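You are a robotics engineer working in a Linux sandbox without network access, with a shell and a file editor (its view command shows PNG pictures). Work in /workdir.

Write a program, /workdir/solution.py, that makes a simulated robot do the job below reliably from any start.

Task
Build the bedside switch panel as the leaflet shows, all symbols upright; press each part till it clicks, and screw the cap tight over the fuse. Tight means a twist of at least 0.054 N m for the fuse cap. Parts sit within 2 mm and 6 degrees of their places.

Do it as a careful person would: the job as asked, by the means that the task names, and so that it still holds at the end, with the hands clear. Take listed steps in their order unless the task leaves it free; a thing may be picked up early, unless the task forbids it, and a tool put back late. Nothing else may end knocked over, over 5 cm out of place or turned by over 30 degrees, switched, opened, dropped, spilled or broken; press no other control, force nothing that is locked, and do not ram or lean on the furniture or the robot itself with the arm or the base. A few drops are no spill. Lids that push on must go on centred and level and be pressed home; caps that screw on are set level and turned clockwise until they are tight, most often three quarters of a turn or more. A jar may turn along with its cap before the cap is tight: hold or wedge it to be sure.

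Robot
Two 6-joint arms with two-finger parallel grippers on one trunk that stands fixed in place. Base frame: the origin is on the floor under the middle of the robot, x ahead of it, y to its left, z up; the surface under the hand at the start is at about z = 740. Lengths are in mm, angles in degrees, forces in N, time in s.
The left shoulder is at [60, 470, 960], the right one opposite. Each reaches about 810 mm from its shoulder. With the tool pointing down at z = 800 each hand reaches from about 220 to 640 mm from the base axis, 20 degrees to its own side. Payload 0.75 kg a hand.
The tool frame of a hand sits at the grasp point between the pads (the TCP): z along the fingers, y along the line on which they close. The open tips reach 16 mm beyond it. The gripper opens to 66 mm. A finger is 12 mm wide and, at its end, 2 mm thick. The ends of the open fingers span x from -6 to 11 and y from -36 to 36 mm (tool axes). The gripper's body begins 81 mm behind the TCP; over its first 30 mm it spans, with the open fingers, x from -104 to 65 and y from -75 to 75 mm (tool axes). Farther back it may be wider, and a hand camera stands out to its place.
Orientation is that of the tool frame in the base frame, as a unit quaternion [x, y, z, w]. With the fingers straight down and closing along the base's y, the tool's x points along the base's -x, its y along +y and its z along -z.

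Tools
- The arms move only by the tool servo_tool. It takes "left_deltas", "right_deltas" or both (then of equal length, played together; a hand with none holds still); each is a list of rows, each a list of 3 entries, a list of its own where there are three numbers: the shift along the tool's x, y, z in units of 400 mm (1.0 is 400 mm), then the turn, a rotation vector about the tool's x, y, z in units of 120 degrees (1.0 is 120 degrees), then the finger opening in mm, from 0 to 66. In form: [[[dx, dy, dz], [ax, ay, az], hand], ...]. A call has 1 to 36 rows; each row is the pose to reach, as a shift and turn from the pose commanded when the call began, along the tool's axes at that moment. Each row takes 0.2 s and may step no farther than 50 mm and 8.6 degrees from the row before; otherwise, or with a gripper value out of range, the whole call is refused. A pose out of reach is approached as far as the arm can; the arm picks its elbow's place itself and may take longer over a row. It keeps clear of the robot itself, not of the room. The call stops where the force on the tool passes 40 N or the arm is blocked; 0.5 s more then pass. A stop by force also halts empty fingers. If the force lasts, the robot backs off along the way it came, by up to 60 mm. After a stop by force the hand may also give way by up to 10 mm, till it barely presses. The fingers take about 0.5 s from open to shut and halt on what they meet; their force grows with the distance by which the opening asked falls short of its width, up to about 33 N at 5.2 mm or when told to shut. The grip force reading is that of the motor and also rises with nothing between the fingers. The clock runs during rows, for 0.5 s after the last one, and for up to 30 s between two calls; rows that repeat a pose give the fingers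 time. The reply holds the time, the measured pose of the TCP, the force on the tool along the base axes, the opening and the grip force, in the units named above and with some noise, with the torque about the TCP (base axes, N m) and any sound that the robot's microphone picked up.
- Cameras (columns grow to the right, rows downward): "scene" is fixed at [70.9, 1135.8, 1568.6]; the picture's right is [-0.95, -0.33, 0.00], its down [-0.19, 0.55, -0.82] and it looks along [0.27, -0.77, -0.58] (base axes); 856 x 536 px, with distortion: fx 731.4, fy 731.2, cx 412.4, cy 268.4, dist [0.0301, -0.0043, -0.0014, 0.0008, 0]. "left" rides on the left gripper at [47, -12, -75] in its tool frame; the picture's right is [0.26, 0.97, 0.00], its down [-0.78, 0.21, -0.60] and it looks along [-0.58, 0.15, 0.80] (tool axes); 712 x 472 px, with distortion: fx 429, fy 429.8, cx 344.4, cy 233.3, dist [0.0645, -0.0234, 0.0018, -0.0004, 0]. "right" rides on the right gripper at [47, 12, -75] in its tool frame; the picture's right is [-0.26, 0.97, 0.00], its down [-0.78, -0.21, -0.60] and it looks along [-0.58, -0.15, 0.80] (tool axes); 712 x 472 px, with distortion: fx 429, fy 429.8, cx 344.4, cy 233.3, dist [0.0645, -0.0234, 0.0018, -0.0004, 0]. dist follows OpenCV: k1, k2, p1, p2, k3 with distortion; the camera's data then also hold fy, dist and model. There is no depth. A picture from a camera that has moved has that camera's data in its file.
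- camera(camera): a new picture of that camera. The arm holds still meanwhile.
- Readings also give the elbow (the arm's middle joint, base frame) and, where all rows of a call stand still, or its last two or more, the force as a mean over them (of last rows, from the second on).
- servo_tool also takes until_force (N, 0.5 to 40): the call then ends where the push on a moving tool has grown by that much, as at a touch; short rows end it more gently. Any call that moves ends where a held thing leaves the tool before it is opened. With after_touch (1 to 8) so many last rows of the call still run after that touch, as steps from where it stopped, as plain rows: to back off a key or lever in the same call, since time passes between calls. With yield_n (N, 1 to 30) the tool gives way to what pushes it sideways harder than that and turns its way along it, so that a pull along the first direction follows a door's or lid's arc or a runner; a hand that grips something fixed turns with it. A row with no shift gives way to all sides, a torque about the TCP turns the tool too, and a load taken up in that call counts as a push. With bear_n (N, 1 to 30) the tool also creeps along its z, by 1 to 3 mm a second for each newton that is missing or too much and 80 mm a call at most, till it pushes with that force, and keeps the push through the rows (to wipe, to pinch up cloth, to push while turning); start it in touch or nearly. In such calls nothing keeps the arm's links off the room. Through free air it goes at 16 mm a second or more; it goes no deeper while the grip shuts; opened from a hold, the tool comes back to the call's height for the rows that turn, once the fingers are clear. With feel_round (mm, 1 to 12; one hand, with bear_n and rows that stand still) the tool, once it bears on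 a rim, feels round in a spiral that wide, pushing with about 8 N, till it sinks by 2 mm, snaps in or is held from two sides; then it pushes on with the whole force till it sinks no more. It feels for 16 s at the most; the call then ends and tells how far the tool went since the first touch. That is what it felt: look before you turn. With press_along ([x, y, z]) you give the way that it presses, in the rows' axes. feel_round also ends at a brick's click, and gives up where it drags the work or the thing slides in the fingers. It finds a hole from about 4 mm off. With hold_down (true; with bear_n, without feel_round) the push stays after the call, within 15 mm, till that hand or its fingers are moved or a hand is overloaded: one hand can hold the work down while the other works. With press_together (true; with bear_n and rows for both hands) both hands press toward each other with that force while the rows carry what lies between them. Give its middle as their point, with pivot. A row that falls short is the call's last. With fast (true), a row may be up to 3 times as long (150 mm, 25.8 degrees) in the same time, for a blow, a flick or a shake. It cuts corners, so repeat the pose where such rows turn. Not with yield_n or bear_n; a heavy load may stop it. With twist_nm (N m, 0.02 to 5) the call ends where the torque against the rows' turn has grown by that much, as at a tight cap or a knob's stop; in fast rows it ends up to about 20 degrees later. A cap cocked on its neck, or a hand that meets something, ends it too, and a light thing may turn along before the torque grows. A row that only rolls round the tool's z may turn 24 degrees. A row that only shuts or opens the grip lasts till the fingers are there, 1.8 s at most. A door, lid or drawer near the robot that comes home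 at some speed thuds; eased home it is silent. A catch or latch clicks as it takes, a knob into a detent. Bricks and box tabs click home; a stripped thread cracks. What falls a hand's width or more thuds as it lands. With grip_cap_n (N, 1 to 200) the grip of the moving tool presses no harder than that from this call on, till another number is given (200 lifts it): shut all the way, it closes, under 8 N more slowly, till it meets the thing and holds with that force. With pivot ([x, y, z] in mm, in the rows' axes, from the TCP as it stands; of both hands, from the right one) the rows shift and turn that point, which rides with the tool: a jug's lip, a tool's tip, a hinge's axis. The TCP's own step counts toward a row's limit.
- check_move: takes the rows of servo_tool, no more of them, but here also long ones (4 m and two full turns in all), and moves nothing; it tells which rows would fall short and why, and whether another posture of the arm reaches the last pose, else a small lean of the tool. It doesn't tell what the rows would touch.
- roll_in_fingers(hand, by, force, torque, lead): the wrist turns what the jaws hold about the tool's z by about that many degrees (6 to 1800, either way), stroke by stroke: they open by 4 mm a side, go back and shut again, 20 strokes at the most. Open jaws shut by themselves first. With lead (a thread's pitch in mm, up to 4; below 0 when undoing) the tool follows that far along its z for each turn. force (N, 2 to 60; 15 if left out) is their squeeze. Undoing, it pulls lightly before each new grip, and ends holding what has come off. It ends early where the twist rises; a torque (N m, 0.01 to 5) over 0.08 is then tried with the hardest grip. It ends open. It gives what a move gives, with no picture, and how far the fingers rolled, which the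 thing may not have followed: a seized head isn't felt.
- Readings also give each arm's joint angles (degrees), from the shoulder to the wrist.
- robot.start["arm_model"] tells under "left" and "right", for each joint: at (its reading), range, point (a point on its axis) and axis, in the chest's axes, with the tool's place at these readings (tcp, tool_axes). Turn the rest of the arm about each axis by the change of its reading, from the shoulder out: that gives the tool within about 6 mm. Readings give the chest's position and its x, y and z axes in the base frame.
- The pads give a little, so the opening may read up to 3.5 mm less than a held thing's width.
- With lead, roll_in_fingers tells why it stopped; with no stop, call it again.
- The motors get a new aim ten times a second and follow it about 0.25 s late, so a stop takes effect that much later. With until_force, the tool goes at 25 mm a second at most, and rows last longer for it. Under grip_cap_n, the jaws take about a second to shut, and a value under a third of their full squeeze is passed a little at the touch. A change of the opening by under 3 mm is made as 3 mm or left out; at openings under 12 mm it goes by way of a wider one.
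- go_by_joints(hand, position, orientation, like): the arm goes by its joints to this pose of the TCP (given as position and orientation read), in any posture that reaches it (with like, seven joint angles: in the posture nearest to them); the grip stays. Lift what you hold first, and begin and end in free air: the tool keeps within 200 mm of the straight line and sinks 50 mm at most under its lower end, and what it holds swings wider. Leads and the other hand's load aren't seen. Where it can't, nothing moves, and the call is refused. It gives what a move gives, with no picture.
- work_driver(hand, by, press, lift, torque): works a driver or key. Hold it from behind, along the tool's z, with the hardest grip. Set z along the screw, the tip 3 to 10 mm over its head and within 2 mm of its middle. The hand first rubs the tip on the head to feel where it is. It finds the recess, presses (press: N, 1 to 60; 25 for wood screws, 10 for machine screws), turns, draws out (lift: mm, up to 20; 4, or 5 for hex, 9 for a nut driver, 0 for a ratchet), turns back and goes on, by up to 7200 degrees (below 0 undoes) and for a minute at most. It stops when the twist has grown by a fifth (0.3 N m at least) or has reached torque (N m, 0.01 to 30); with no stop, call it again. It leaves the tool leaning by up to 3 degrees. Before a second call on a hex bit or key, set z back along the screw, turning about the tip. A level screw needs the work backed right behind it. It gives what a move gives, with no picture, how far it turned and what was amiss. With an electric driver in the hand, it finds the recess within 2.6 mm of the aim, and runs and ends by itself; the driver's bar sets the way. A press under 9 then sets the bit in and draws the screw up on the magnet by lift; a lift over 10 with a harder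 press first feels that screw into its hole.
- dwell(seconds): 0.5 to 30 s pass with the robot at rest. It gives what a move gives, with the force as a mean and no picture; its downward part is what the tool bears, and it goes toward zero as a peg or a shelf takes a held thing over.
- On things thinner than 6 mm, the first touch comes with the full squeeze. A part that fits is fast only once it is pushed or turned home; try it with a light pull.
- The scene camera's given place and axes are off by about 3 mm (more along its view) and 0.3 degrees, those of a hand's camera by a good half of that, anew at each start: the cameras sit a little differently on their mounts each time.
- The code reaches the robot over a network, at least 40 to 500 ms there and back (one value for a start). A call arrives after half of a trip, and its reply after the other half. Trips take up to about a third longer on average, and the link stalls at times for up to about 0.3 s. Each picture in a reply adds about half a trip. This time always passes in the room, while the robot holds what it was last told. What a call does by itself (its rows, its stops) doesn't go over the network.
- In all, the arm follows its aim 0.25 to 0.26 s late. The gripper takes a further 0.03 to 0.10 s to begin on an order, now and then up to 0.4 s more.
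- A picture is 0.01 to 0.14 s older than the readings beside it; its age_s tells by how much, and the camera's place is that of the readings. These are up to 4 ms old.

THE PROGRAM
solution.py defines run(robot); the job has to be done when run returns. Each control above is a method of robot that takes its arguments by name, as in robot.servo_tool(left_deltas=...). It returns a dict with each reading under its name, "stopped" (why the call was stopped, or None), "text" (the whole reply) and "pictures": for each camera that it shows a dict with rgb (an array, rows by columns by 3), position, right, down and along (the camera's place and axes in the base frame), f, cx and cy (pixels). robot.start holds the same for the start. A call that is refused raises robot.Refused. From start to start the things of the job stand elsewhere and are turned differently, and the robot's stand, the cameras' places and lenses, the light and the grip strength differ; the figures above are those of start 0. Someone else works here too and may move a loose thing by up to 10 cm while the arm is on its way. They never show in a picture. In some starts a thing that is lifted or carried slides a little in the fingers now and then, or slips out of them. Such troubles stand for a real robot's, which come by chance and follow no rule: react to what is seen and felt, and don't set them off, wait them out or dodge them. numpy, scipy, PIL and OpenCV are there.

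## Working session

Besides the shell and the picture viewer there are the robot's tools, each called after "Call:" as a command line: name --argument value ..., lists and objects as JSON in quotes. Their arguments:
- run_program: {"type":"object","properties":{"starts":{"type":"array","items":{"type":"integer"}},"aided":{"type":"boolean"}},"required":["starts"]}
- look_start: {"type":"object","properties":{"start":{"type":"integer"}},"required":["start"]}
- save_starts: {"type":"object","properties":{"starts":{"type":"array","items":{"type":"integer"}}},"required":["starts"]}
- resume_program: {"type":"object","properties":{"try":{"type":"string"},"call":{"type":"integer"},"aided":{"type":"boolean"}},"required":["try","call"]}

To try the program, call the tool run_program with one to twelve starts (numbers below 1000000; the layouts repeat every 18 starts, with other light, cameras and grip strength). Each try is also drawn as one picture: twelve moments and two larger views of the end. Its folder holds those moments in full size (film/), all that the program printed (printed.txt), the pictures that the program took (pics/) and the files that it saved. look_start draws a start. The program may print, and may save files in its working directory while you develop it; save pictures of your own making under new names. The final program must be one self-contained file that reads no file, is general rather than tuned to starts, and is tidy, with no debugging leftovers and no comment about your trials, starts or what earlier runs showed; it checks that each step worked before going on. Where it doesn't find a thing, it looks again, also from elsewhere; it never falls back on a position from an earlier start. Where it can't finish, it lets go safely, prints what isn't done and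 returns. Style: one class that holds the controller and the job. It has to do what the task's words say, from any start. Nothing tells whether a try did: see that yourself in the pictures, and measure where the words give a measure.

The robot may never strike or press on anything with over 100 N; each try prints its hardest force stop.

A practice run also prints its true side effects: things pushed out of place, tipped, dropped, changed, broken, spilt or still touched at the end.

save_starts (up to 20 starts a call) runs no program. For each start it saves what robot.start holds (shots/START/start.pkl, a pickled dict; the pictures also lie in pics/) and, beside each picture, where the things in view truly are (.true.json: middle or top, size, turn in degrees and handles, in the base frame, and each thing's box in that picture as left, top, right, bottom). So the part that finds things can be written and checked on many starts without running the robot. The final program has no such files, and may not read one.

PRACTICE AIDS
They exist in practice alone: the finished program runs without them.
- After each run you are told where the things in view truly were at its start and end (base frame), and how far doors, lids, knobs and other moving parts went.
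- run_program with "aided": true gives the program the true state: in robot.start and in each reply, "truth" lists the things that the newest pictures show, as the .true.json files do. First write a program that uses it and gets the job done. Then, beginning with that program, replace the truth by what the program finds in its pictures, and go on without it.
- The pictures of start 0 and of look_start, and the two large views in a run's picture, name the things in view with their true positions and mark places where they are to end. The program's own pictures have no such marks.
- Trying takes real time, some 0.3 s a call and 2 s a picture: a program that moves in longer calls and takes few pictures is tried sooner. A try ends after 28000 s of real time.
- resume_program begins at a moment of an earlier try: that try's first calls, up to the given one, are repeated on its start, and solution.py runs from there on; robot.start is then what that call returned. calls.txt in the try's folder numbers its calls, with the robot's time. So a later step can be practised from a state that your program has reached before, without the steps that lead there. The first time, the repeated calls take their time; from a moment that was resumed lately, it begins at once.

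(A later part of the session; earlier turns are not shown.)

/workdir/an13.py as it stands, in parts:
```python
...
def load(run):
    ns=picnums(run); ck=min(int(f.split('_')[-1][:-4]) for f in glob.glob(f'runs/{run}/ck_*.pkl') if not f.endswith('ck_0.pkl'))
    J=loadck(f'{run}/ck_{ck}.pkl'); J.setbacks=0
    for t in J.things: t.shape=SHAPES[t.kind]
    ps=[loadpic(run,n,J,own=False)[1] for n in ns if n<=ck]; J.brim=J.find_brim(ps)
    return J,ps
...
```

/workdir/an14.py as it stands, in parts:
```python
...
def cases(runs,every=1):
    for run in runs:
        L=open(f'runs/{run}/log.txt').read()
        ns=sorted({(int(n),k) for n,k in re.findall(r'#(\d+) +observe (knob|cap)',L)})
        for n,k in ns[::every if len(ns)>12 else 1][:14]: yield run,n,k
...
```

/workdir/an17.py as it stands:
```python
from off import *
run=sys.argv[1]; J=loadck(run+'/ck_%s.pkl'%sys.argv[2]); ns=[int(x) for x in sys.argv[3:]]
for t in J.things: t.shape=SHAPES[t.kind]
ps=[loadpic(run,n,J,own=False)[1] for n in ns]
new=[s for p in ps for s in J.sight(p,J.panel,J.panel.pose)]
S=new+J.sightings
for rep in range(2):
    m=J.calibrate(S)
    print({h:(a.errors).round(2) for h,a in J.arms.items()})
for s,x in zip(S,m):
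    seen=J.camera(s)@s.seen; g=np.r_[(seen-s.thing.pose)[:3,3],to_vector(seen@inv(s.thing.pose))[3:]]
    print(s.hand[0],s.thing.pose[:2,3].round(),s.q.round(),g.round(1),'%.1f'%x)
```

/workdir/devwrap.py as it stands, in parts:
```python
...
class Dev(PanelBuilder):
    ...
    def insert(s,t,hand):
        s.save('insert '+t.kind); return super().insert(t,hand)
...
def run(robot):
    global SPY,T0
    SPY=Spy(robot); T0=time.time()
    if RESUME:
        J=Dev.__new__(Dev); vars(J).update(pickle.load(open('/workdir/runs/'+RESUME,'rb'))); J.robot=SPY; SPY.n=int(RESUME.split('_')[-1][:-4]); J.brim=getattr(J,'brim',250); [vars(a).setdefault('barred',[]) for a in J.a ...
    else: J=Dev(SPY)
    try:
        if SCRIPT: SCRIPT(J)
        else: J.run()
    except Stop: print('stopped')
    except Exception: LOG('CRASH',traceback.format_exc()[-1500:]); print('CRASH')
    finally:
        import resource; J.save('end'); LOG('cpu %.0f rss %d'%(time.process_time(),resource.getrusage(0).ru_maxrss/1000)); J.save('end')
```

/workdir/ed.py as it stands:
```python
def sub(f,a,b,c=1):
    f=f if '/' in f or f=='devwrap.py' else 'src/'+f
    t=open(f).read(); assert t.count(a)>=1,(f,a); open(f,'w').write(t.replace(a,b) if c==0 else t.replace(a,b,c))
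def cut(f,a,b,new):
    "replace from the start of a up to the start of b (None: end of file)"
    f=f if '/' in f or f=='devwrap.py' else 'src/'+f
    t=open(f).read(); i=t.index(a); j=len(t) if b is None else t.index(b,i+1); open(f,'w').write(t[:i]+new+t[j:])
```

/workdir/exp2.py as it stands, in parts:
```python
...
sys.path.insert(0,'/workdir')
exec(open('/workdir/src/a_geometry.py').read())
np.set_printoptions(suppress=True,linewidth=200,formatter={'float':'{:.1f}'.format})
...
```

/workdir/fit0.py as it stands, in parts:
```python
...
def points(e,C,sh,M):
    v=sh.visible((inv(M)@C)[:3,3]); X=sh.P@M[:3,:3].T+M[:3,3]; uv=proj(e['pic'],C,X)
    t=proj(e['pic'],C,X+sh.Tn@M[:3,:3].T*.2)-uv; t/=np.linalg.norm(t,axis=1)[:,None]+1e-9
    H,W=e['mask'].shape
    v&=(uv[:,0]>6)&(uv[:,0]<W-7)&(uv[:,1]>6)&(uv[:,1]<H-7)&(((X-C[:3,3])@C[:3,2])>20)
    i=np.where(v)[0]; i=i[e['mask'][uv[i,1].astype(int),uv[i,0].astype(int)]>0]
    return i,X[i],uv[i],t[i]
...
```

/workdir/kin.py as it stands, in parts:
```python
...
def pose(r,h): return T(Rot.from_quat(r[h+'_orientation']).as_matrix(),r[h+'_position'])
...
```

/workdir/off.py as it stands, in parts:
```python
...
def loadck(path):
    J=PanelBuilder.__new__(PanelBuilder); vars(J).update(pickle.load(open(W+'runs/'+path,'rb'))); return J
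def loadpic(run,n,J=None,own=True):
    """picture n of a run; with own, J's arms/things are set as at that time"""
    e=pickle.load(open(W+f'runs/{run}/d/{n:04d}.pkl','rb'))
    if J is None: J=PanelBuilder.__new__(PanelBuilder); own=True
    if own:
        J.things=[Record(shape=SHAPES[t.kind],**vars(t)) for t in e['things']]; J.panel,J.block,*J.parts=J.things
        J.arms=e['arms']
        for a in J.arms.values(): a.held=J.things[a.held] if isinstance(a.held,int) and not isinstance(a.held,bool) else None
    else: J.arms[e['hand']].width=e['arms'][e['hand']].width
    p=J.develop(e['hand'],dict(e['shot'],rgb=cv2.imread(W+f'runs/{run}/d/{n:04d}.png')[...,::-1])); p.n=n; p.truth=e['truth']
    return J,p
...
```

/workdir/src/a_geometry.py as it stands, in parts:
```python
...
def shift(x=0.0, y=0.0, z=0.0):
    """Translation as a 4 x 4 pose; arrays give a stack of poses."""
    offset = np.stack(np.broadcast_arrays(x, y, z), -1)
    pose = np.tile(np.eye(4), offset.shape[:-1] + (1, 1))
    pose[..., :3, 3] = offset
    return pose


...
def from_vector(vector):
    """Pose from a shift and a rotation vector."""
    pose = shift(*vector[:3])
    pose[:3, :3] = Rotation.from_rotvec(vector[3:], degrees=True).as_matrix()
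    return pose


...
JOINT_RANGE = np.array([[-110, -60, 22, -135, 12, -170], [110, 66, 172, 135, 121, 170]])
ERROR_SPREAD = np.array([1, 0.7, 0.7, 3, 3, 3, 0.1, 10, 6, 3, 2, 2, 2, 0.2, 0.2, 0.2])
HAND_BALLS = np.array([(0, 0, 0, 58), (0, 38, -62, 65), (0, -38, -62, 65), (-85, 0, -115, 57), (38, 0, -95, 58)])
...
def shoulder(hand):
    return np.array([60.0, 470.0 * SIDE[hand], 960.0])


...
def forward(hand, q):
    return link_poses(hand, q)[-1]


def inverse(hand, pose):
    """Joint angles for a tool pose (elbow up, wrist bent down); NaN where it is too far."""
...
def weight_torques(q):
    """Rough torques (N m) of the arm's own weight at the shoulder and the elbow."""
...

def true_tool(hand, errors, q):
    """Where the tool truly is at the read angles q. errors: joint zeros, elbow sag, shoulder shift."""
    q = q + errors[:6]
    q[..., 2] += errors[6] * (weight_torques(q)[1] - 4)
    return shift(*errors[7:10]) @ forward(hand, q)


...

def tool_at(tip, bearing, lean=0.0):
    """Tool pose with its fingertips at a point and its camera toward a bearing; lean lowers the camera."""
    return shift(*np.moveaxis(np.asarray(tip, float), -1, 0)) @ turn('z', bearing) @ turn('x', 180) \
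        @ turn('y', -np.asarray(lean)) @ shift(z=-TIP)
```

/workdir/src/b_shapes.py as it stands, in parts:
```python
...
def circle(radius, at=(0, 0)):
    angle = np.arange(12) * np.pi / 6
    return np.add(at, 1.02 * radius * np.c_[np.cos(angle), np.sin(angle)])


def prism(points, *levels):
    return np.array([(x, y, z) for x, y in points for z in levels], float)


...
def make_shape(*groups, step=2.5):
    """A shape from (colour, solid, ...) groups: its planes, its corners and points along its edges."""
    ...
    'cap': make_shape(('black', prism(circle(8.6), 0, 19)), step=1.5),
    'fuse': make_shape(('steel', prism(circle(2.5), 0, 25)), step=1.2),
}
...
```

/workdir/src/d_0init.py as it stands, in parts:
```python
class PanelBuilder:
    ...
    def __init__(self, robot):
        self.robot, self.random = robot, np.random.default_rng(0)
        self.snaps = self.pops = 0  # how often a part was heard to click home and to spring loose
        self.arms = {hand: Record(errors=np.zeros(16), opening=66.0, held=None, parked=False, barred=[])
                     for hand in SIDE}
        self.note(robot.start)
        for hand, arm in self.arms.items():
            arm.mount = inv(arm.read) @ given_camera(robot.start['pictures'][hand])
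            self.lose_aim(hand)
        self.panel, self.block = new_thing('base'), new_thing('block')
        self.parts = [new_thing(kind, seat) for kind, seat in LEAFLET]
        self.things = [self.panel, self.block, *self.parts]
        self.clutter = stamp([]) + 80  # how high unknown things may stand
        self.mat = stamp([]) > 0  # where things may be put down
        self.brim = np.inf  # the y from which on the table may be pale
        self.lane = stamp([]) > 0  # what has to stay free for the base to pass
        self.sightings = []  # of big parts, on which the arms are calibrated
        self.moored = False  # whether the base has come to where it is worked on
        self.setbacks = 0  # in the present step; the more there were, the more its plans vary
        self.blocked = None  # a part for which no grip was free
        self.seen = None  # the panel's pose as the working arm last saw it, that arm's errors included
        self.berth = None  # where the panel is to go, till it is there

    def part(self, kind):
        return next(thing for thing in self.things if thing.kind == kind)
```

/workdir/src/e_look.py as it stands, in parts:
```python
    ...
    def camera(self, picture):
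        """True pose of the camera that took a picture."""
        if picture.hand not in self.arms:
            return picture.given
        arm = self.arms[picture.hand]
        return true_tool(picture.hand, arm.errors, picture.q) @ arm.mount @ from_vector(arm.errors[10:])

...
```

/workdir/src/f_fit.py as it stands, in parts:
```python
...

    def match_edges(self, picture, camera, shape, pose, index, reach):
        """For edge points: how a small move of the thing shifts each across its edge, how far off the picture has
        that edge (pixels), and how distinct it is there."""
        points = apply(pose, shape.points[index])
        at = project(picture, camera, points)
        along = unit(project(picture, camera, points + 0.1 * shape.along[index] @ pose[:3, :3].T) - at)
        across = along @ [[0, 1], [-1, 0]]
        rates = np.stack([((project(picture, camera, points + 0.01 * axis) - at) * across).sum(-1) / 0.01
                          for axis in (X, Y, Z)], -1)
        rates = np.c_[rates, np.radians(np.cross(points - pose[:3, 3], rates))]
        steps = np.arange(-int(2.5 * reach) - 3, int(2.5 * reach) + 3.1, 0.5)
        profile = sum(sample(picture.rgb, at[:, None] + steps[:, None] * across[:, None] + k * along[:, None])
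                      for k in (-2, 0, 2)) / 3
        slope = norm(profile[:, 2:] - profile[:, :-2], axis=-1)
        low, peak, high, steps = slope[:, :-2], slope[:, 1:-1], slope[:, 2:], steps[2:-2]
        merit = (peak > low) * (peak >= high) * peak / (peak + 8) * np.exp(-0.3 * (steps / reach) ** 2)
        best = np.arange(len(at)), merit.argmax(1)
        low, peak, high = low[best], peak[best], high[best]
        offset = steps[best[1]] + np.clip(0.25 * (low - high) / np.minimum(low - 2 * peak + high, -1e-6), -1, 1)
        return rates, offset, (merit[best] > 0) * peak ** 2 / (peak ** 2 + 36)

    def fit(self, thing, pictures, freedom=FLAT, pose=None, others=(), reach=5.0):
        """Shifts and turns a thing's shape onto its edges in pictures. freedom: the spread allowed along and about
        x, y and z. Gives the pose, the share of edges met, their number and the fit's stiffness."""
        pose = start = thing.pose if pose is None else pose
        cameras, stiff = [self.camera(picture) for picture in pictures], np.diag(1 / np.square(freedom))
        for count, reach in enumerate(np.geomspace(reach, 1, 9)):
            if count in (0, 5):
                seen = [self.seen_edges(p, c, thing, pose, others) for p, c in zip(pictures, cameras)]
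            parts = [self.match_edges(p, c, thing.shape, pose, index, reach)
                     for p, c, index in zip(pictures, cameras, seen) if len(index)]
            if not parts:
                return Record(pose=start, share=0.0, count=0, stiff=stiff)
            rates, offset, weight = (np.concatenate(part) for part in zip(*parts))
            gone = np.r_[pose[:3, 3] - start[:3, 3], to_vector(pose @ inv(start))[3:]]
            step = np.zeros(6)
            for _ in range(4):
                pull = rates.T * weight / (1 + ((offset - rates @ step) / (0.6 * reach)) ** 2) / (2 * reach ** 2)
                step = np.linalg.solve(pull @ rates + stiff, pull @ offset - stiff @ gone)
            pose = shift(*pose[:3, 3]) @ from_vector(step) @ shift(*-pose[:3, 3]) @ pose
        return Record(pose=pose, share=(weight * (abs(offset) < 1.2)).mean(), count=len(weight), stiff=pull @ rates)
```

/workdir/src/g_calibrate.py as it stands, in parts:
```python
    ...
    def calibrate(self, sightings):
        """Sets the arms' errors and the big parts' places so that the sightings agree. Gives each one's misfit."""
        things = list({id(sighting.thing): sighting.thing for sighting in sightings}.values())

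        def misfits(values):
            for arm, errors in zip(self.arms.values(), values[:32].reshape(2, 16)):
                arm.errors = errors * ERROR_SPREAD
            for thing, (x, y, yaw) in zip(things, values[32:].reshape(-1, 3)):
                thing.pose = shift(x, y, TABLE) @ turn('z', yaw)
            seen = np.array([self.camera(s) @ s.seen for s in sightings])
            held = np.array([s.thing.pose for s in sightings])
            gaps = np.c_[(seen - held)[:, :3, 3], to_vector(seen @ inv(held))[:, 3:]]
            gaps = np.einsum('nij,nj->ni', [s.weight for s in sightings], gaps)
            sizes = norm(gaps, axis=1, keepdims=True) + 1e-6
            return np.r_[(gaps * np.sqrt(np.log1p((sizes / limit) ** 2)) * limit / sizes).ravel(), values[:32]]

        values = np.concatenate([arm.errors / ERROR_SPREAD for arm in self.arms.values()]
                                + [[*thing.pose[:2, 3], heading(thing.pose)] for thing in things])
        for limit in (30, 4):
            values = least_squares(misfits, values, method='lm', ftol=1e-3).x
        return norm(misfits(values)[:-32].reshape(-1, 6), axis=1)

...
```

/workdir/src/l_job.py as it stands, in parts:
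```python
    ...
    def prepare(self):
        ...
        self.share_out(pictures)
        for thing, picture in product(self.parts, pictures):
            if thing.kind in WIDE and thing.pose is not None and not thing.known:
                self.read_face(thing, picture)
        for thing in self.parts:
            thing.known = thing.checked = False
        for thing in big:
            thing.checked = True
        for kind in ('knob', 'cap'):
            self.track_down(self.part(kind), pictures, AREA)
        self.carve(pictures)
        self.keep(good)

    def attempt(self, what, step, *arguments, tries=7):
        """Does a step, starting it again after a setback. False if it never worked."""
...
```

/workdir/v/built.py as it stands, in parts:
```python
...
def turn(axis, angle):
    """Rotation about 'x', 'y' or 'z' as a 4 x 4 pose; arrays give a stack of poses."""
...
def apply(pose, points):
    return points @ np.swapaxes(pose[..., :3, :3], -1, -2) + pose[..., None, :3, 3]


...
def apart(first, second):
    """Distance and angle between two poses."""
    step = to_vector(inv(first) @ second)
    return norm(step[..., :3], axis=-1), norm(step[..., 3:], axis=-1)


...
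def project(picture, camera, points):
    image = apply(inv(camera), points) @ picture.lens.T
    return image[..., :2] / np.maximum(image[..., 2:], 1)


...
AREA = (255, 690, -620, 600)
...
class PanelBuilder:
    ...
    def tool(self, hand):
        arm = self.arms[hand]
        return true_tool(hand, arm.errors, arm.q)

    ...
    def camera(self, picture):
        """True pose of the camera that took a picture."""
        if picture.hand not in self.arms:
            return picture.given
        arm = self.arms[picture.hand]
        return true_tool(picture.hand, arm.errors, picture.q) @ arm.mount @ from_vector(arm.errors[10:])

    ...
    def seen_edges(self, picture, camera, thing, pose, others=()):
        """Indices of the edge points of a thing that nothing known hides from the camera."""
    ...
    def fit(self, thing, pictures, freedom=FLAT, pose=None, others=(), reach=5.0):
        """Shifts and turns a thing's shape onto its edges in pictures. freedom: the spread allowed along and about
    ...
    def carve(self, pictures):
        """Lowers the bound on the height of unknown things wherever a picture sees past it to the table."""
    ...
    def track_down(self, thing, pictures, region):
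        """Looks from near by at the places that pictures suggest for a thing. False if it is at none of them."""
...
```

```bash
cd /workdir && cat > p1.py <<'EOF'
from ed import *
sub('a_geometry.py',"ERROR_SPREAD = np.array([1, 0.7, 0.7, 3, 3, 3, 0.1, 10, 6, 3, 2, 2, 2, 0.2, 0.2, 0.2])",
"""# An arm's errors: joint zeros, elbow sag, the shoulder's shift and tilt, the camera's shift and turn on its mount.
ERROR_SPREAD = np.array([1, 0.7, 0.7, 3, 3, 3, 0.1, 10, 6, 3, 0.4, 0.6, 2, 2, 2, 0.2, 0.2, 0.2])""")
cut('a_geometry.py','def true_tool(','def tool_at(','''def footing(hand, errors):
    """The move that takes an arm from where it is read to stand to where it does."""
    return shift(*shoulder(hand)) @ from_vector(np.r_[errors[7:12], 0]) @ shift(*-shoulder(hand))


def true_tool(hand, errors, q):
    """Where the tool truly is at the read angles q."""
    q = q + errors[:6]
    q[..., 2] += errors[6] * (weight_torques(q)[1] - 4)
    return footing(hand, errors) @ forward(hand, q)


def read_angles(hand, errors, pose):
    """The joint readings at which the tool truly has this pose."""
    q = inverse(hand, inv(footing(hand, errors)) @ pose)
    q[..., 2] -= errors[6] * (weight_torques(q)[1] - 4)
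    return q - errors[:6]


''')
sub('d_0init.py','errors=np.zeros(16)','errors=0 * ERROR_SPREAD')
s=open('src/e_look.py').read().replace('errors[10:]','errors[12:]'); open('src/e_look.py','w').write(s)
s=open('src/g_calibrate.py').read()
s=s.replace("values[:32].reshape(2, 16)","values[:count].reshape(2, -1)").replace("values[32:]","values[count:]").replace("values[:32]","values[:count]").replace("[:-32]","[:-count]")
s=s.replace("""        things = list({id(sighting.thing): sighting.thing for sighting in sightings}.values())
""","""        things = list({id(sighting.thing): sighting.thing for sighting in sightings}.values())
        count = 2 * len(ERROR_SPREAD)
""")
open('src/g_calibrate.py','w').write(s)
sub('./off.py','''vars(J).update(pickle.load(open(W+'runs/'+path,'rb'))); return J''','''vars(J).update(pickle.load(open(W+'runs/'+path,'rb'))); pad(J); return J
def pad(J):
    for a in J.arms.values():
        if len(a.errors)==16: a.errors=np.insert(a.errors,10,[0,0])''')
sub('./off.py',"J.arms=e['arms']","J.arms=e['arms']; pad(J)")
sub('./devwrap.py',"J.setbacks=J.nset=0;","J.setbacks=J.nset=0; [setattr(a,'errors',np.insert(a.errors,10,[0,0])) for a in J.arms.values() if len(a.errors)==16];")
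sub('l_job.py','''        for kind in ('knob', 'cap'):
            self.track_down(self.part(kind), pictures, AREA)
        self.carve(pictures)''','''        self.carve(pictures)
        for kind in ('knob', 'cap'):
            self.track_down(self.part(kind), pictures, AREA)
        self.carve(pictures)''')
EOF
python3 p1.py; python3 an17.py 054_start9 146 131 133 135 137 140 142 144 146 | cut -c1-330 | sed -n '2,10p'; W=150 ./lg.sh 054_start2 715 842 | grep -v "slide push" | cut -c1-140
```

```text
{'left': array([-0.8 , -0.3 , -0.16,  1.28,  1.  ,  1.35, -0.06, -0.02,  2.76, -0.2 , -0.1 ,  0.38,  0.41,  0.37,  0.47, -0.  ,  0.11,  0.07]), 'right': array([-1.13, -0.39, -0.52,  4.71, -0.82, -2.59,  0.01,  0.02, -2.76,  1.95,  0.25,  0.72, -0.47, -1.48,  0.62,  0.08,  0.02,  0.  ])}
l [371.  75.] [ 55.  29.  70. -10.  84. -67.] [ 0.1 -0.2  0.2  0.5 -0.  -0.1] 0.7
l [371.  75.] [ 49.  22.  98.   5.  51. -31.] [ 0.1 -0.   0.1  0.  -0.1 -0. ] 0.5
l [371.  75.] [51. 36. 63.  8. 84. 63.] [-0.1 -0.2  0.4 -0.4 -0.2 -0.1] 0.8
r [371.  75.] [ 76.  39.  61. -23.  72.  67.] [-0.5  0.3  0.2 -0.1  0.1 -0.1] 1.3
r [371.  75.] [64. 47. 53. -8. 71. 22.] [ 0.1 -0.1 -0.2  0.2 -0.   0.1] 0.7
r [371.  75.] [ 58.  48.  51.   1.  74. -32.] [-0.  -0.1  0.1  0.1  0.   0.1] 0.6
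r [371.  75.] [ 55.  46.  49.   3.  80. -50.] [ 0.2 -0.4  0.2  0.1 -0.2 -0.1] 0.8
r [602. 124.] [64. 24. 70. -0. 85. 19.] [ 0.7  0.3 -0.8  0.2  0.   0.1] 0.8
#715    press_on [0.0 0.0 63.2] gap 1.1 13 1
#715 ==== fuse real 1253 sim 1180
#715   plan fuse right lean 25 q [10.0 32.0 107.0 30.0 56.0 -131.0] -> None 0.1s
#717   observe block True 0.84/75 [365.2 -322.9 -0.0] y-82.8 t0.0  moved 1.0 0.2 | true fuse d=[-39.8 -3.9 -11.0] y-83 t0 z744.0
#717   observe fuse True 0.84/75 [409.0 -317.7 4.0] y-82.8 t0.0  moved 0.8 92.9 | true fuse d=[4.0 1.3 0.5] y-83 t0 z744.0
#717   plan fuse right lean 25 q [10.0 31.0 109.0 32.0 54.0 -129.0] -> None 0.1s
#722 ==== insert fuse real 1263 sim 1194
#724   hold fuse w 3.5 0.39/49 [0.1 -0.2 -0.9 -2.1 10.2 0.4] | true fuse d=[2.9 5.1 -1.9] y-95 t1 z825.0
#724   aim 0.78/384 panel moved [-2.0 1.3 -0.1 0.0 0.1 0.1]
#730     wiggle 4 miss [-2.5 3.0 0.4] F [-0.1 2.0 4.4]
#732     wiggle 5 miss [-1.9 1.8 0.6] F [-1.0 -0.7 5.0]
#735   hold fuse w 3.8 0.70/28 [0.3 -0.6 0.3 -0.9 -0.1 -0.2] | true fuse d=[3.5 5.0 -2.1] y-92 t11 z826.0
#735   aim 0.75/314 panel moved [-0.4 0.1 0.1 0.0 0.1 -0.0]
#741     wiggle 4 miss [-2.5 -2.7 -0.8] F [-2.0 -0.7 -0.5]
#745     wiggle 4 miss [0.3 -0.8 0.4] F [-2.8 -4.3 3.4]
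#747     wiggle 5 miss [-0.1 -1.2 0.5] F [-4.9 -5.4 1.9]
#750   hold fuse w 3.8 0.69/29 [-0.1 -0.4 -0.2 -0.5 -1.0 -0.2] | true fuse d=[2.7 5.3 -2.8] y-92 t13 z825.0
#750   aim 0.73/285 panel moved [-0.5 0.1 -0.1 0.0 0.2 -0.0]
#757     wiggle 4 miss [0.8 0.5 0.7] F [1.7 0.5 5.6]
#759     wiggle 5 miss [0.2 0.2 0.3] F [-1.6 -2.3 1.9]
#762   hold fuse w 3.8 0.65/31 [1.2 -0.3 0.6 -1.6 -1.6 0.2] | true fuse d=[3.3 5.5 -2.8] y-92 t13 z824.0
#762   aim 0.73/286 panel moved [-1.6 1.3 0.3 -0.0 0.1 0.1]
#770     wiggle 4 miss [1.5 -1.5 0.4] F [-5.2 -6.7 3.4]
#772     wiggle 5 miss [2.1 -1.0 0.5] F [-4.9 -4.9 5.2]
#775   hold fuse w 3.8 0.66/35 [-0.3 -0.0 0.1 0.2 -0.6 -0.4] | true fuse d=[3.2 5.6 -2.4] y-90 t14 z825.0
#775   aim 0.75/301 panel moved [0.0 -0.1 0.1 -0.0 0.2 0.0]
#781     wiggle 4 miss [-1.0 -1.4 -2.0] F [-0.9 -2.7 1.7]
#785     wiggle 4 miss [-0.0 -0.1 0.6] F [-3.3 -3.3 8.0]
#787     wiggle 5 miss [-0.3 0.1 0.5] F [-0.1 -0.8 6.3]
#790   hold fuse w 3.8 0.64/34 [-0.2 -1.2 0.0 -2.1 -1.3 0.6] | true fuse d=[3.0 5.0 -2.8] y-90 t18 z823.0
#790   aim 0.73/308 panel moved [-1.2 0.6 -0.4 -0.1 0.2 0.1]
#798     wiggle 4 miss [0.7 -0.1 0.7] F [-2.1 -2.4 4.0]
#800     wiggle 5 miss [-1.4 -1.1 0.5] F [0.8 0.0 4.5]
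#803   hold fuse w 3.8 0.46/44 [-0.0 0.0 0.0 0.0 0.0 0.0] | true fuse d=[2.2 5.6 -3.0] y-88 t18 z824.0
#803   aim 0.76/298 panel moved [-0.0 0.2 -0.1 -0.1 0.1 0.0]
#811     wiggle 4 miss [-0.2 0.0 0.6] F [0.9 0.5 0.4]
#813     wiggle 5 miss [0.1 -0.0 0.5] F [-6.4 -7.3 5.2]
#816   hold fuse w 3.8 0.63/34 [0.4 -0.8 0.3 -1.0 -0.2 0.4] | true fuse d=[1.9 5.5 -2.8] y-88 t18 z823.0
#816   aim 0.76/292 panel moved [0.1 -0.4 0.3 -0.0 0.1 0.0]
#821     wiggle 4 miss [-1.6 1.5 -0.9] F [-1.5 0.0 0.7]
#826     wiggle 4 miss [-1.3 -0.0 0.1] F [1.9 1.6 -0.1]
#828     wiggle 5 miss [-0.1 -0.7 0.8] F [-2.9 -3.9 1.3]
#831   hold fuse w 4.0 0.48/47 [-7.1 1.1 -2.3 1.6 25.0 0.0] | true fuse d=[0.7 9.6 -4.8] y-88 t19 z827.0
#831   aim 0.76/319 panel moved [0.0 0.2 -0.1 -0.1 0.1 -0.0]
#842   aim 0.79/786 panel moved [0.7 0.8 -0.8 0.3 -0.1 -0.2]
#842   check fuse 0.54/28 | true fuse d=[-0.2 20.9 2.1] y176 t79 z803.0
#842 ==== cap real 1524 sim 1391
#842   plan cap right lean 0 q [-3.0 49.0 70.0 2.0 62.0 -84.0] -> None 0.1s
```

```bash
cd /workdir && cat crop.py; python3 crop.py 054_start2 fuse 70 717 724r 724 735 803r 831r 831 842
```

```text
"crop.py run n.. : zoom round the held/nearest part with believed outline -> v/m.png"
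from off import *
run=sys.argv[1]; kind=sys.argv[2]; R=int(sys.argv[3]); ims=[]
for n in sys.argv[4:]:
    raw=n.endswith('r'); n=int(n.rstrip('r')); J,p=loadpic(run,n)
    for h,a in J.arms.items():
        if a.held is not None: a.held.pose=J.tool(h)@inv(a.grip)
    t=[t for t in J.things if t.kind==kind][0]; s=400/(2*R)
    pose=t.pose if t.pose is not None else J.panel.pose@t.seat
    c=project(p,J.camera(p),apply(pose,t.shape.middle))[0]
    M=np.float32([[s,0,200-s*c[0]],[0,s,200-s*c[1]]]); im=cv2.warpAffine(p.rgb[...,::-1],M,(400,400),flags=cv2.INTER_CUBIC)
    if not raw:
        i=J.seen_edges(p,J.camera(p),t,pose,[])
        for u in project(p,J.camera(p),apply(pose,t.shape.points[i])): cv2.circle(im,tuple(np.round((u-c)*s+200).astype(int)),1,(255,0,255),-1)
    cv2.putText(im,str(n),(4,16),0,.6,(0,255,255),1); ims.append(im)
while len(ims)%4 and len(ims)>4: ims.append(ims[0]*0)
cv2.imwrite('v/m.png',np.vstack([np.hstack(ims[i:i+4]) for i in range(0,len(ims),4)]))
```

View /workdir/v/m.png

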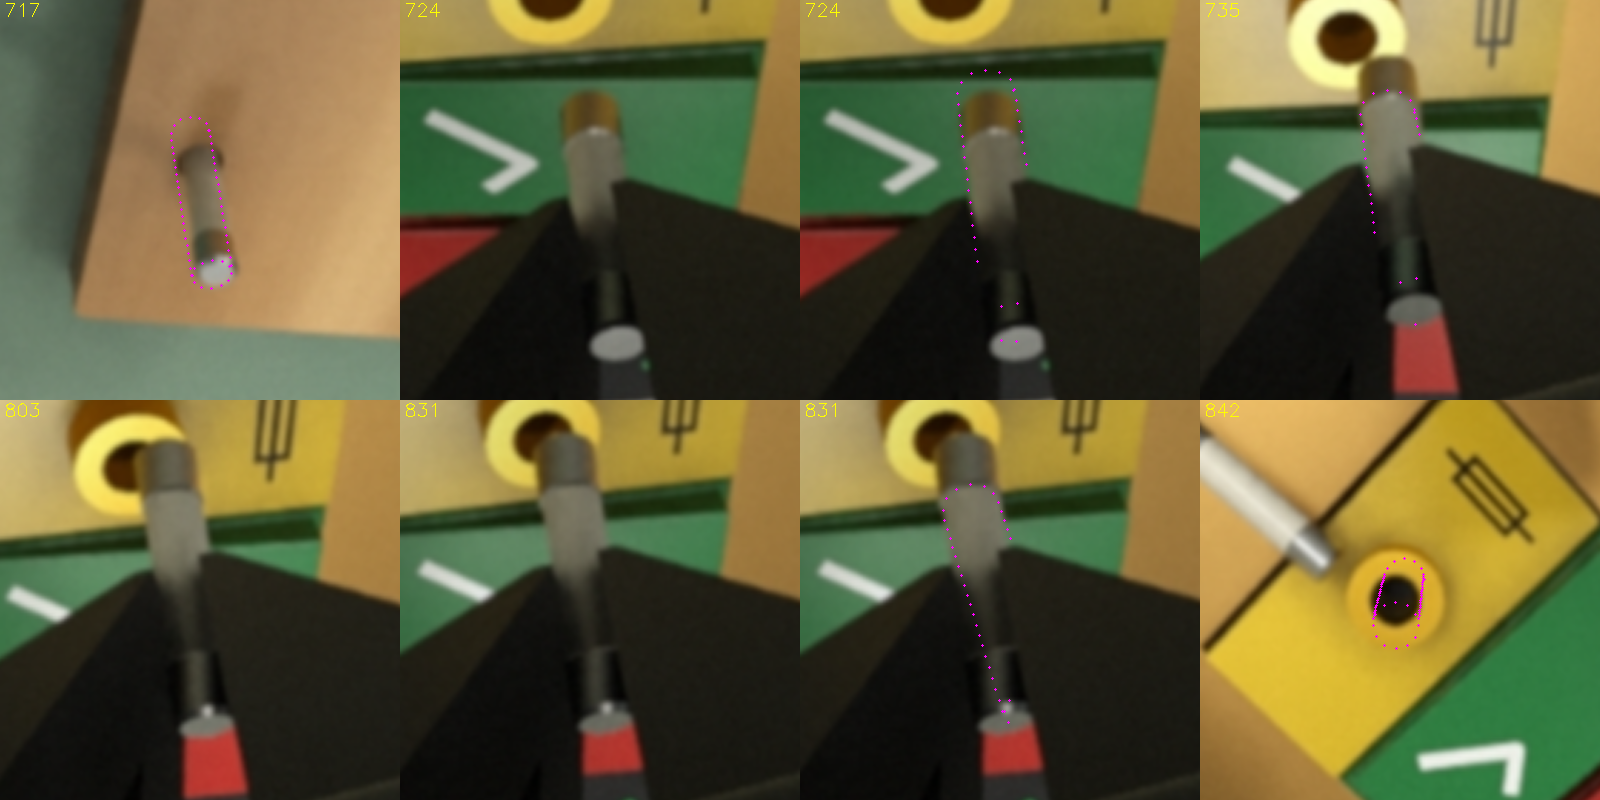

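```bash
cd /workdir && cat > p1.py <<'EOF'
from ed import *
sub('b_shapes.py',"'fuse': make_shape(('steel', prism(circle(2.5), 0, 25)), step=1.2),","""'fuse': make_shape(('steel', prism(circle(2.55), 0, 5), prism(circle(2.3), 1, 24), prism(circle(2.55), 20, 25)),
                       step=1.2),""")
EOF
python3 p1.py; cat > an19.py <<'EOF'
"in-hand fuse fits"
from off import *
import re
def new(J,p,h):
    a=J.arms[h]; t=a.held; tool=J.tool(h); cam=J.camera(p)
    top=project(p,cam,apply(t.pose,25*Z))[0]; cv2.circle(p.mask,tuple(np.int32(top)),22,1,-1)
    best=None
    for x,an in product((-2,0,2),range(-18,19,6)):
        f=J.fit(t,[p],FR,tool@shift(x=x,z=12)@turn('y',an)@shift(z=-12)@inv(a.grip),reach=3.5)
        f.m=f.share-0.002*abs(an)-0.005*abs(x)
        if best is None or f.m>best.m: best=f
    return best
FR=np.array([1,1,0.3,3,3,1])
ims=[]
for run in sys.argv[1:]:
    L=open(f'runs/{run}/log.txt').read(); grip=None
    for n in [int(x) for x in re.findall(r'#(\d+) +hold fuse',L)][:12]:
        J,p=loadpic(run,n); h=p.hand; a=J.arms[h]; t=a.held
        if t is None: continue
        if grip is not None: a.grip=grip
        t.pose=J.tool(h)@inv(a.grip); f=new(J,p,h); grip=inv(f.pose)@J.tool(h)
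        tr=[x for x in p.truth if x['name']=='fuse']; 
        print(run,n,'%.2f/%d'%(f.share,f.count),'tilt %.0f'%np.degrees(np.arccos(f.pose[2,2])),tr and (tr[0]['tilt'],(apply(f.pose,12.5*Z)[0]-tr[0]['centre']).round(1)))
        R=60; s=260/(2*R); c=project(p,J.camera(p),apply(f.pose,12.5*Z))[0]
        im=cv2.warpAffine(p.rgb[...,::-1],np.float32([[s,0,65-s*c[0]],[0,s,130-s*c[1]]]),(130,260),flags=cv2.INTER_CUBIC)
        for u in project(p,J.camera(p),apply(f.pose,t.shape.points[J.seen_edges(p,J.camera(p),t,f.pose,[])])): cv2.circle(im,tuple(np.round((u-c)*s+[65,130]).astype(int)),1,(255,0,255),-1)
        cv2.putText(im,str(n),(4,16),0,.5,(0,255,255),1); ims.append(im)
while len(ims)%14: ims.append(ims[0]*0)
cv2.imwrite('v/m.png',np.vstack([np.hstack(ims[i:i+14]) for i in range(0,len(ims),14)]))
EOF
python3 an19.py 054_start2 054_start5 053_start7 051_start7 046_start7 046_start4 045_start0 045_start8
```

```text
054_start2 724 0.56/67 tilt 3 (1, array([ 3.3,  2.9, -2.3]))
054_start2 735 0.60/64 tilt 14 (11, array([ 4.1,  3.2, -2.6]))
054_start2 750 0.65/57 tilt 15 (13, array([ 3.4,  3.6, -3. ]))
054_start2 762 0.66/67 tilt 16 (13, array([ 4.1,  4.3, -3.8]))
054_start2 775 0.73/60 tilt 19 (14, array([ 3.9,  4.7, -4.3]))
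054_start2 790 0.67/58 tilt 21 (18, array([ 3.8,  4.6, -4.7]))
054_start2 803 0.63/63 tilt 23 (18, array([ 3.2,  5.8, -5. ]))
054_start2 816 0.67/61 tilt 26 (18, array([ 2.8,  5.1, -4.5]))
054_start2 831 0.64/60 tilt 25 (19, array([ 3.1,  4.7, -4.2]))
054_start5 738 0.70/56 tilt 12 (1, array([-1.6,  2.5, -2.4]))
053_start7 652 0.71/60 tilt 3 (1, array([14. ,  2.3,  0. ]))
051_start7 652 0.70/58 tilt 2 (0, array([14.5,  1.9,  0.3]))
051_start7 662 0.69/58 tilt 1 (2, array([14.7,  2.3, -0. ]))
051_start7 669 0.71/58 tilt 2 (2, array([14.3,  2.3, -0.1]))
051_start7 679 0.69/58 tilt 2 (2, array([13.9,  2.7, -0.8]))
051_start7 688 0.68/61 tilt 3 (2, array([15.3,  2.2,  0.7]))
051_start7 697 0.73/60 tilt 3 (2, array([14.7,  1.4, -0.1]))
051_start7 707 0.69/63 tilt 3 (2, array([14.7,  2. , -0.4]))
051_start7 715 0.70/58 tilt 3 (3, array([15.1,  1.5,  0.6]))
051_start7 725 0.69/58 tilt 4 (3, array([14.4,  1. , -0.1]))
051_start7 735 0.71/59 tilt 4 (3, array([15. ,  1.6,  0.5]))
051_start7 742 0.67/60 tilt 4 (3, array([14.4,  1.7, -0.1]))
051_start7 751 0.71/63 tilt 1 (2, array([14.6,  2.5, -0.1]))
046_start7 651 0.69/43 tilt 13 (0, array([14.1,  0.8,  0.3]))
046_start7 659 0.66/54 tilt 19 (6, array([12.4, -0.6, -1.7]))
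046_start7 667 0.69/69 tilt 21 (14, array([11.8, -0.5, -1.9]))
046_start7 676 0.66/60 tilt 22 (17, array([10.5, -0.2, -1.7]))
046_start7 683 0.77/71 tilt 9 (17, array([10. , -0.5, -0.6]))
046_start7 691 0.76/26 tilt 18 (24, array([11.1, -0.5, -1.7]))
046_start7 700 0.76/68 tilt 21 (41, array([13.4,  0.1, -4.8]))
046_start4 620 0.68/67 tilt 13 (1, array([-2.3, -0.9, -0.6]))
045_start0 584 0.58/60 tilt 1 (0, array([-4.2, -1. ,  0.2]))
045_start8 613 0.55/65 tilt 1 (1, array([ 5.9,  4.5, -0.7]))
```

View /workdir/v/m.png

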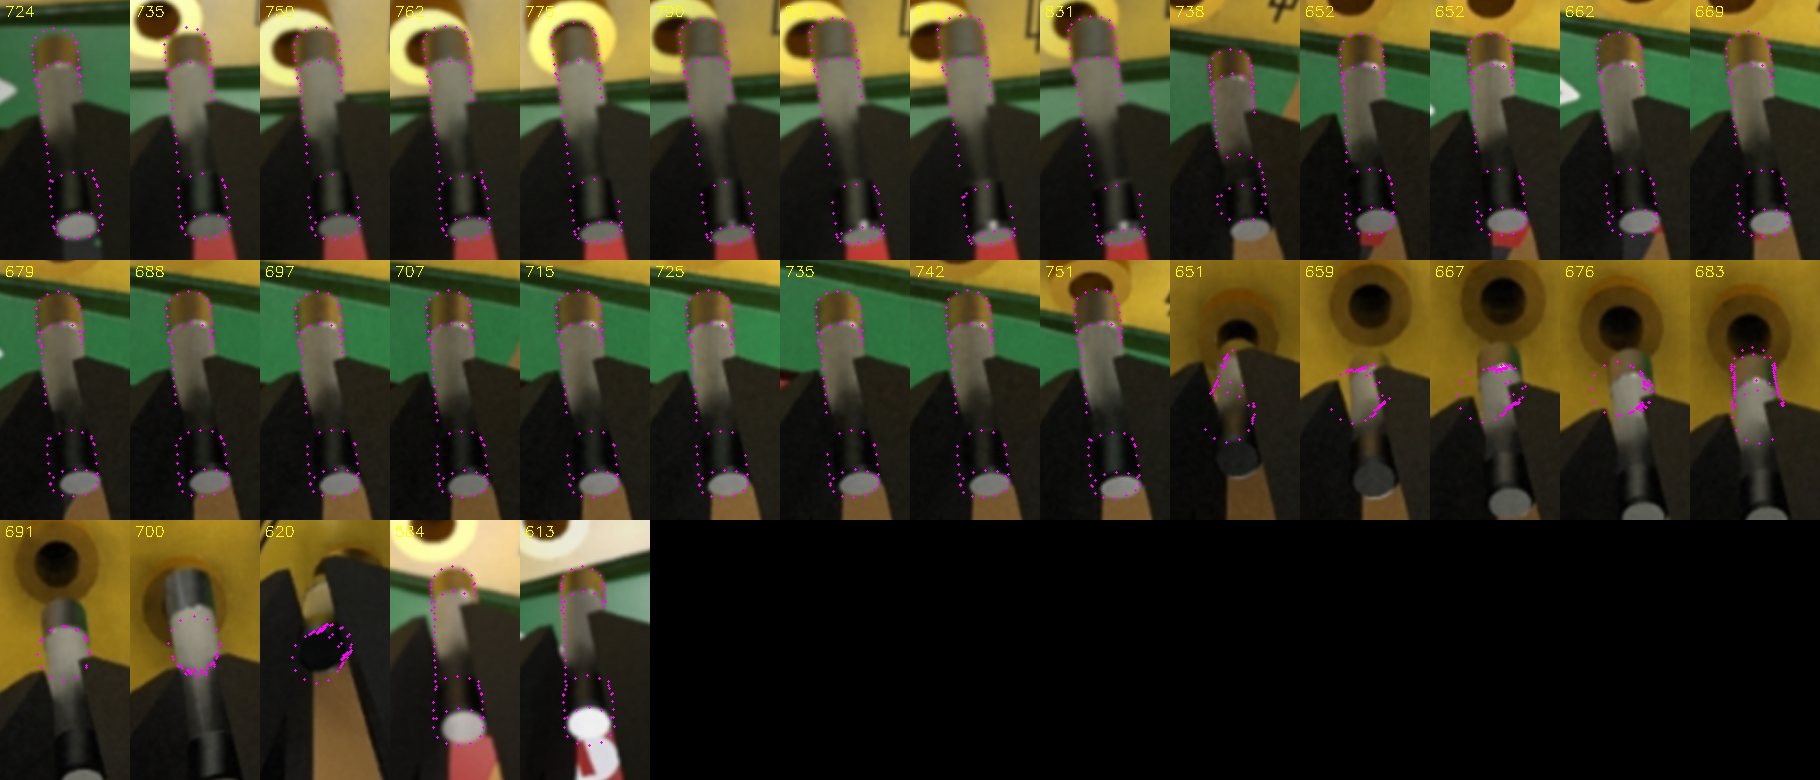

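```bash
cd /workdir && cat > p1.py <<'EOF'
from ed import *
cut('f_fit.py','    def match_edges(','        at = project','''    def match_edges(self, picture, camera, shape, pose, index, reach, hub):
        """For edge points: how a small move of the thing about a hub shifts each across its edge, how far off the
        picture has that edge (pixels), and how distinct it is there."""
        points = apply(pose, shape.points[index])
''')
sub('f_fit.py','np.cross(points - pose[:3, 3], rates)','np.cross(points - hub, rates)')
sub('f_fit.py','''others=(), reach=5.0):
        """Shifts and turns a thing's shape onto its edges in pictures. freedom: the spread allowed along and about
        x, y and z. Gives the pose, the share of edges met, their number and the fit's stiffness."""''','''others=(), reach=5.0, pivot=(0, 0, 0)):
        """Shifts and turns a thing's shape onto its edges in pictures. freedom: the spread allowed to its pivot along
        and about x, y and z. Gives the pose, the share of edges met, their number and the fit's stiffness."""''')
sub('f_fit.py','''            parts = [self.match_edges(p, c, thing.shape, pose, index, reach)''','''            hub = apply(pose, np.array(pivot))[0]
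            parts = [self.match_edges(p, c, thing.shape, pose, index, reach, hub)''')
sub('f_fit.py','gone = np.r_[pose[:3, 3] - start[:3, 3], to_vector','gone = np.r_[hub - apply(start, np.array(pivot))[0], to_vector')
sub('f_fit.py','pose = shift(*pose[:3, 3]) @ from_vector(step) @ shift(*-pose[:3, 3]) @ pose','pose = shift(*hub) @ from_vector(step) @ shift(*-hub) @ pose')
s=open('an19.py').read()
a=s.index('    best=None'); b=s.index('ims=[]')
s=s[:a]+'''    best=None; pv=apply(a.grip,12*Z)[0]
    for x,an in product((-1.5,0,1.5),range(-18,19,6)):
        f=J.fit(t,[p],FR,tool@shift(x=x,z=12)@turn('y',an)@shift(z=-12)@inv(a.grip),reach=3.5,pivot=pv)
        d=norm(apply(f.pose,pv)-apply(t.pose,pv)); f.m=f.share-0.003*apart(f.pose,t.pose)[1]-0.02*d**2
        if best is None or f.m>best.m: best=f
    return best
FR=np.array([.5,.5,0.2,5,5,1])
'''+s[b:]
open('an19.py','w').write(s)
EOF
python3 p1.py; python3 an19.py 054_start2 054_start5 053_start7 051_start7 046_start7 046_start4 045_start0 045_start8 | cut -c5-
```

```text
start2 724 0.56/62 tilt 7 (1, array([ 3.4,  2. , -2.4]))
start2 735 0.56/65 tilt 2 (11, array([ 4.1,  2. , -2.5]))
start2 750 0.59/65 tilt 5 (13, array([ 3.4,  2. , -2.8]))
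start2 762 0.54/66 tilt 2 (13, array([ 4.2,  1.9, -3.6]))
start2 775 0.59/64 tilt 3 (14, array([ 4.3,  1.3, -3.8]))
start2 790 0.53/68 tilt 4 (18, array([ 4.3,  0.9, -4. ]))
start2 803 0.52/68 tilt 5 (18, array([ 3.7,  2. , -4.3]))
start2 816 0.52/68 tilt 5 (18, array([ 3.2,  1.9, -4.5]))
start2 831 0.49/66 tilt 6 (19, array([ 3.3,  2.6, -4.3]))
start5 738 0.66/65 tilt 2 (1, array([-2.1,  3. , -1.7]))
start7 652 0.61/63 tilt 0 (1, array([13.6,  2. ,  0. ]))
start7 652 0.63/58 tilt 3 (0, array([14.4,  1.5, -0.2]))
start7 662 0.65/63 tilt 3 (2, array([14.5,  2.1, -0.4]))
start7 669 0.67/62 tilt 3 (2, array([14. ,  2.3, -0.4]))
start7 679 0.62/62 tilt 3 (2, array([13.7,  2.6, -1.1]))
start7 688 0.67/61 tilt 3 (2, array([14.8,  2.6, -0.2]))
start7 697 0.70/63 tilt 3 (2, array([14.1,  2.1, -1. ]))
start7 707 0.61/64 tilt 5 (2, array([14.2,  2.5, -1.2]))
start7 715 0.66/63 tilt 3 (3, array([14.5,  2.2, -0.3]))
start7 725 0.72/60 tilt 4 (3, array([13.9,  1.9, -0.9]))
start7 735 0.71/61 tilt 3 (3, array([14.5,  2.4, -0.3]))
start7 742 0.71/62 tilt 4 (3, array([13.9,  2.5, -1. ]))
start7 751 0.73/64 tilt 1 (2, array([14.3,  3.2, -0.4]))
start7 651 0.54/60 tilt 5 (0, array([14.3,  1.2,  0.2]))
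start7 659 0.65/59 tilt 9 (6, array([15.7,  0.4, -1.7]))
start7 667 0.71/60 tilt 16 (14, array([16. ,  0.8, -1.9]))
start7 676 0.73/61 tilt 18 (17, array([15.6,  1.4, -1.5]))
start7 683 0.75/61 tilt 17 (17, array([16.3,  0.6, -2.1]))
start7 691 0.79/62 tilt 24 (24, array([15.9,  0.6, -1.9]))
start7 700 0.81/65 tilt 45 (41, array([16.4,  1. , -3.3]))
start4 620 0.74/29 tilt 17 (1, array([-2.7, -0.6, -0. ]))
start0 584 0.49/53 tilt 6 (0, array([-4.5, -1.8, -0.1]))
start8 613 0.48/62 tilt 3 (1, array([ 5.3,  4.1, -0.7]))
```

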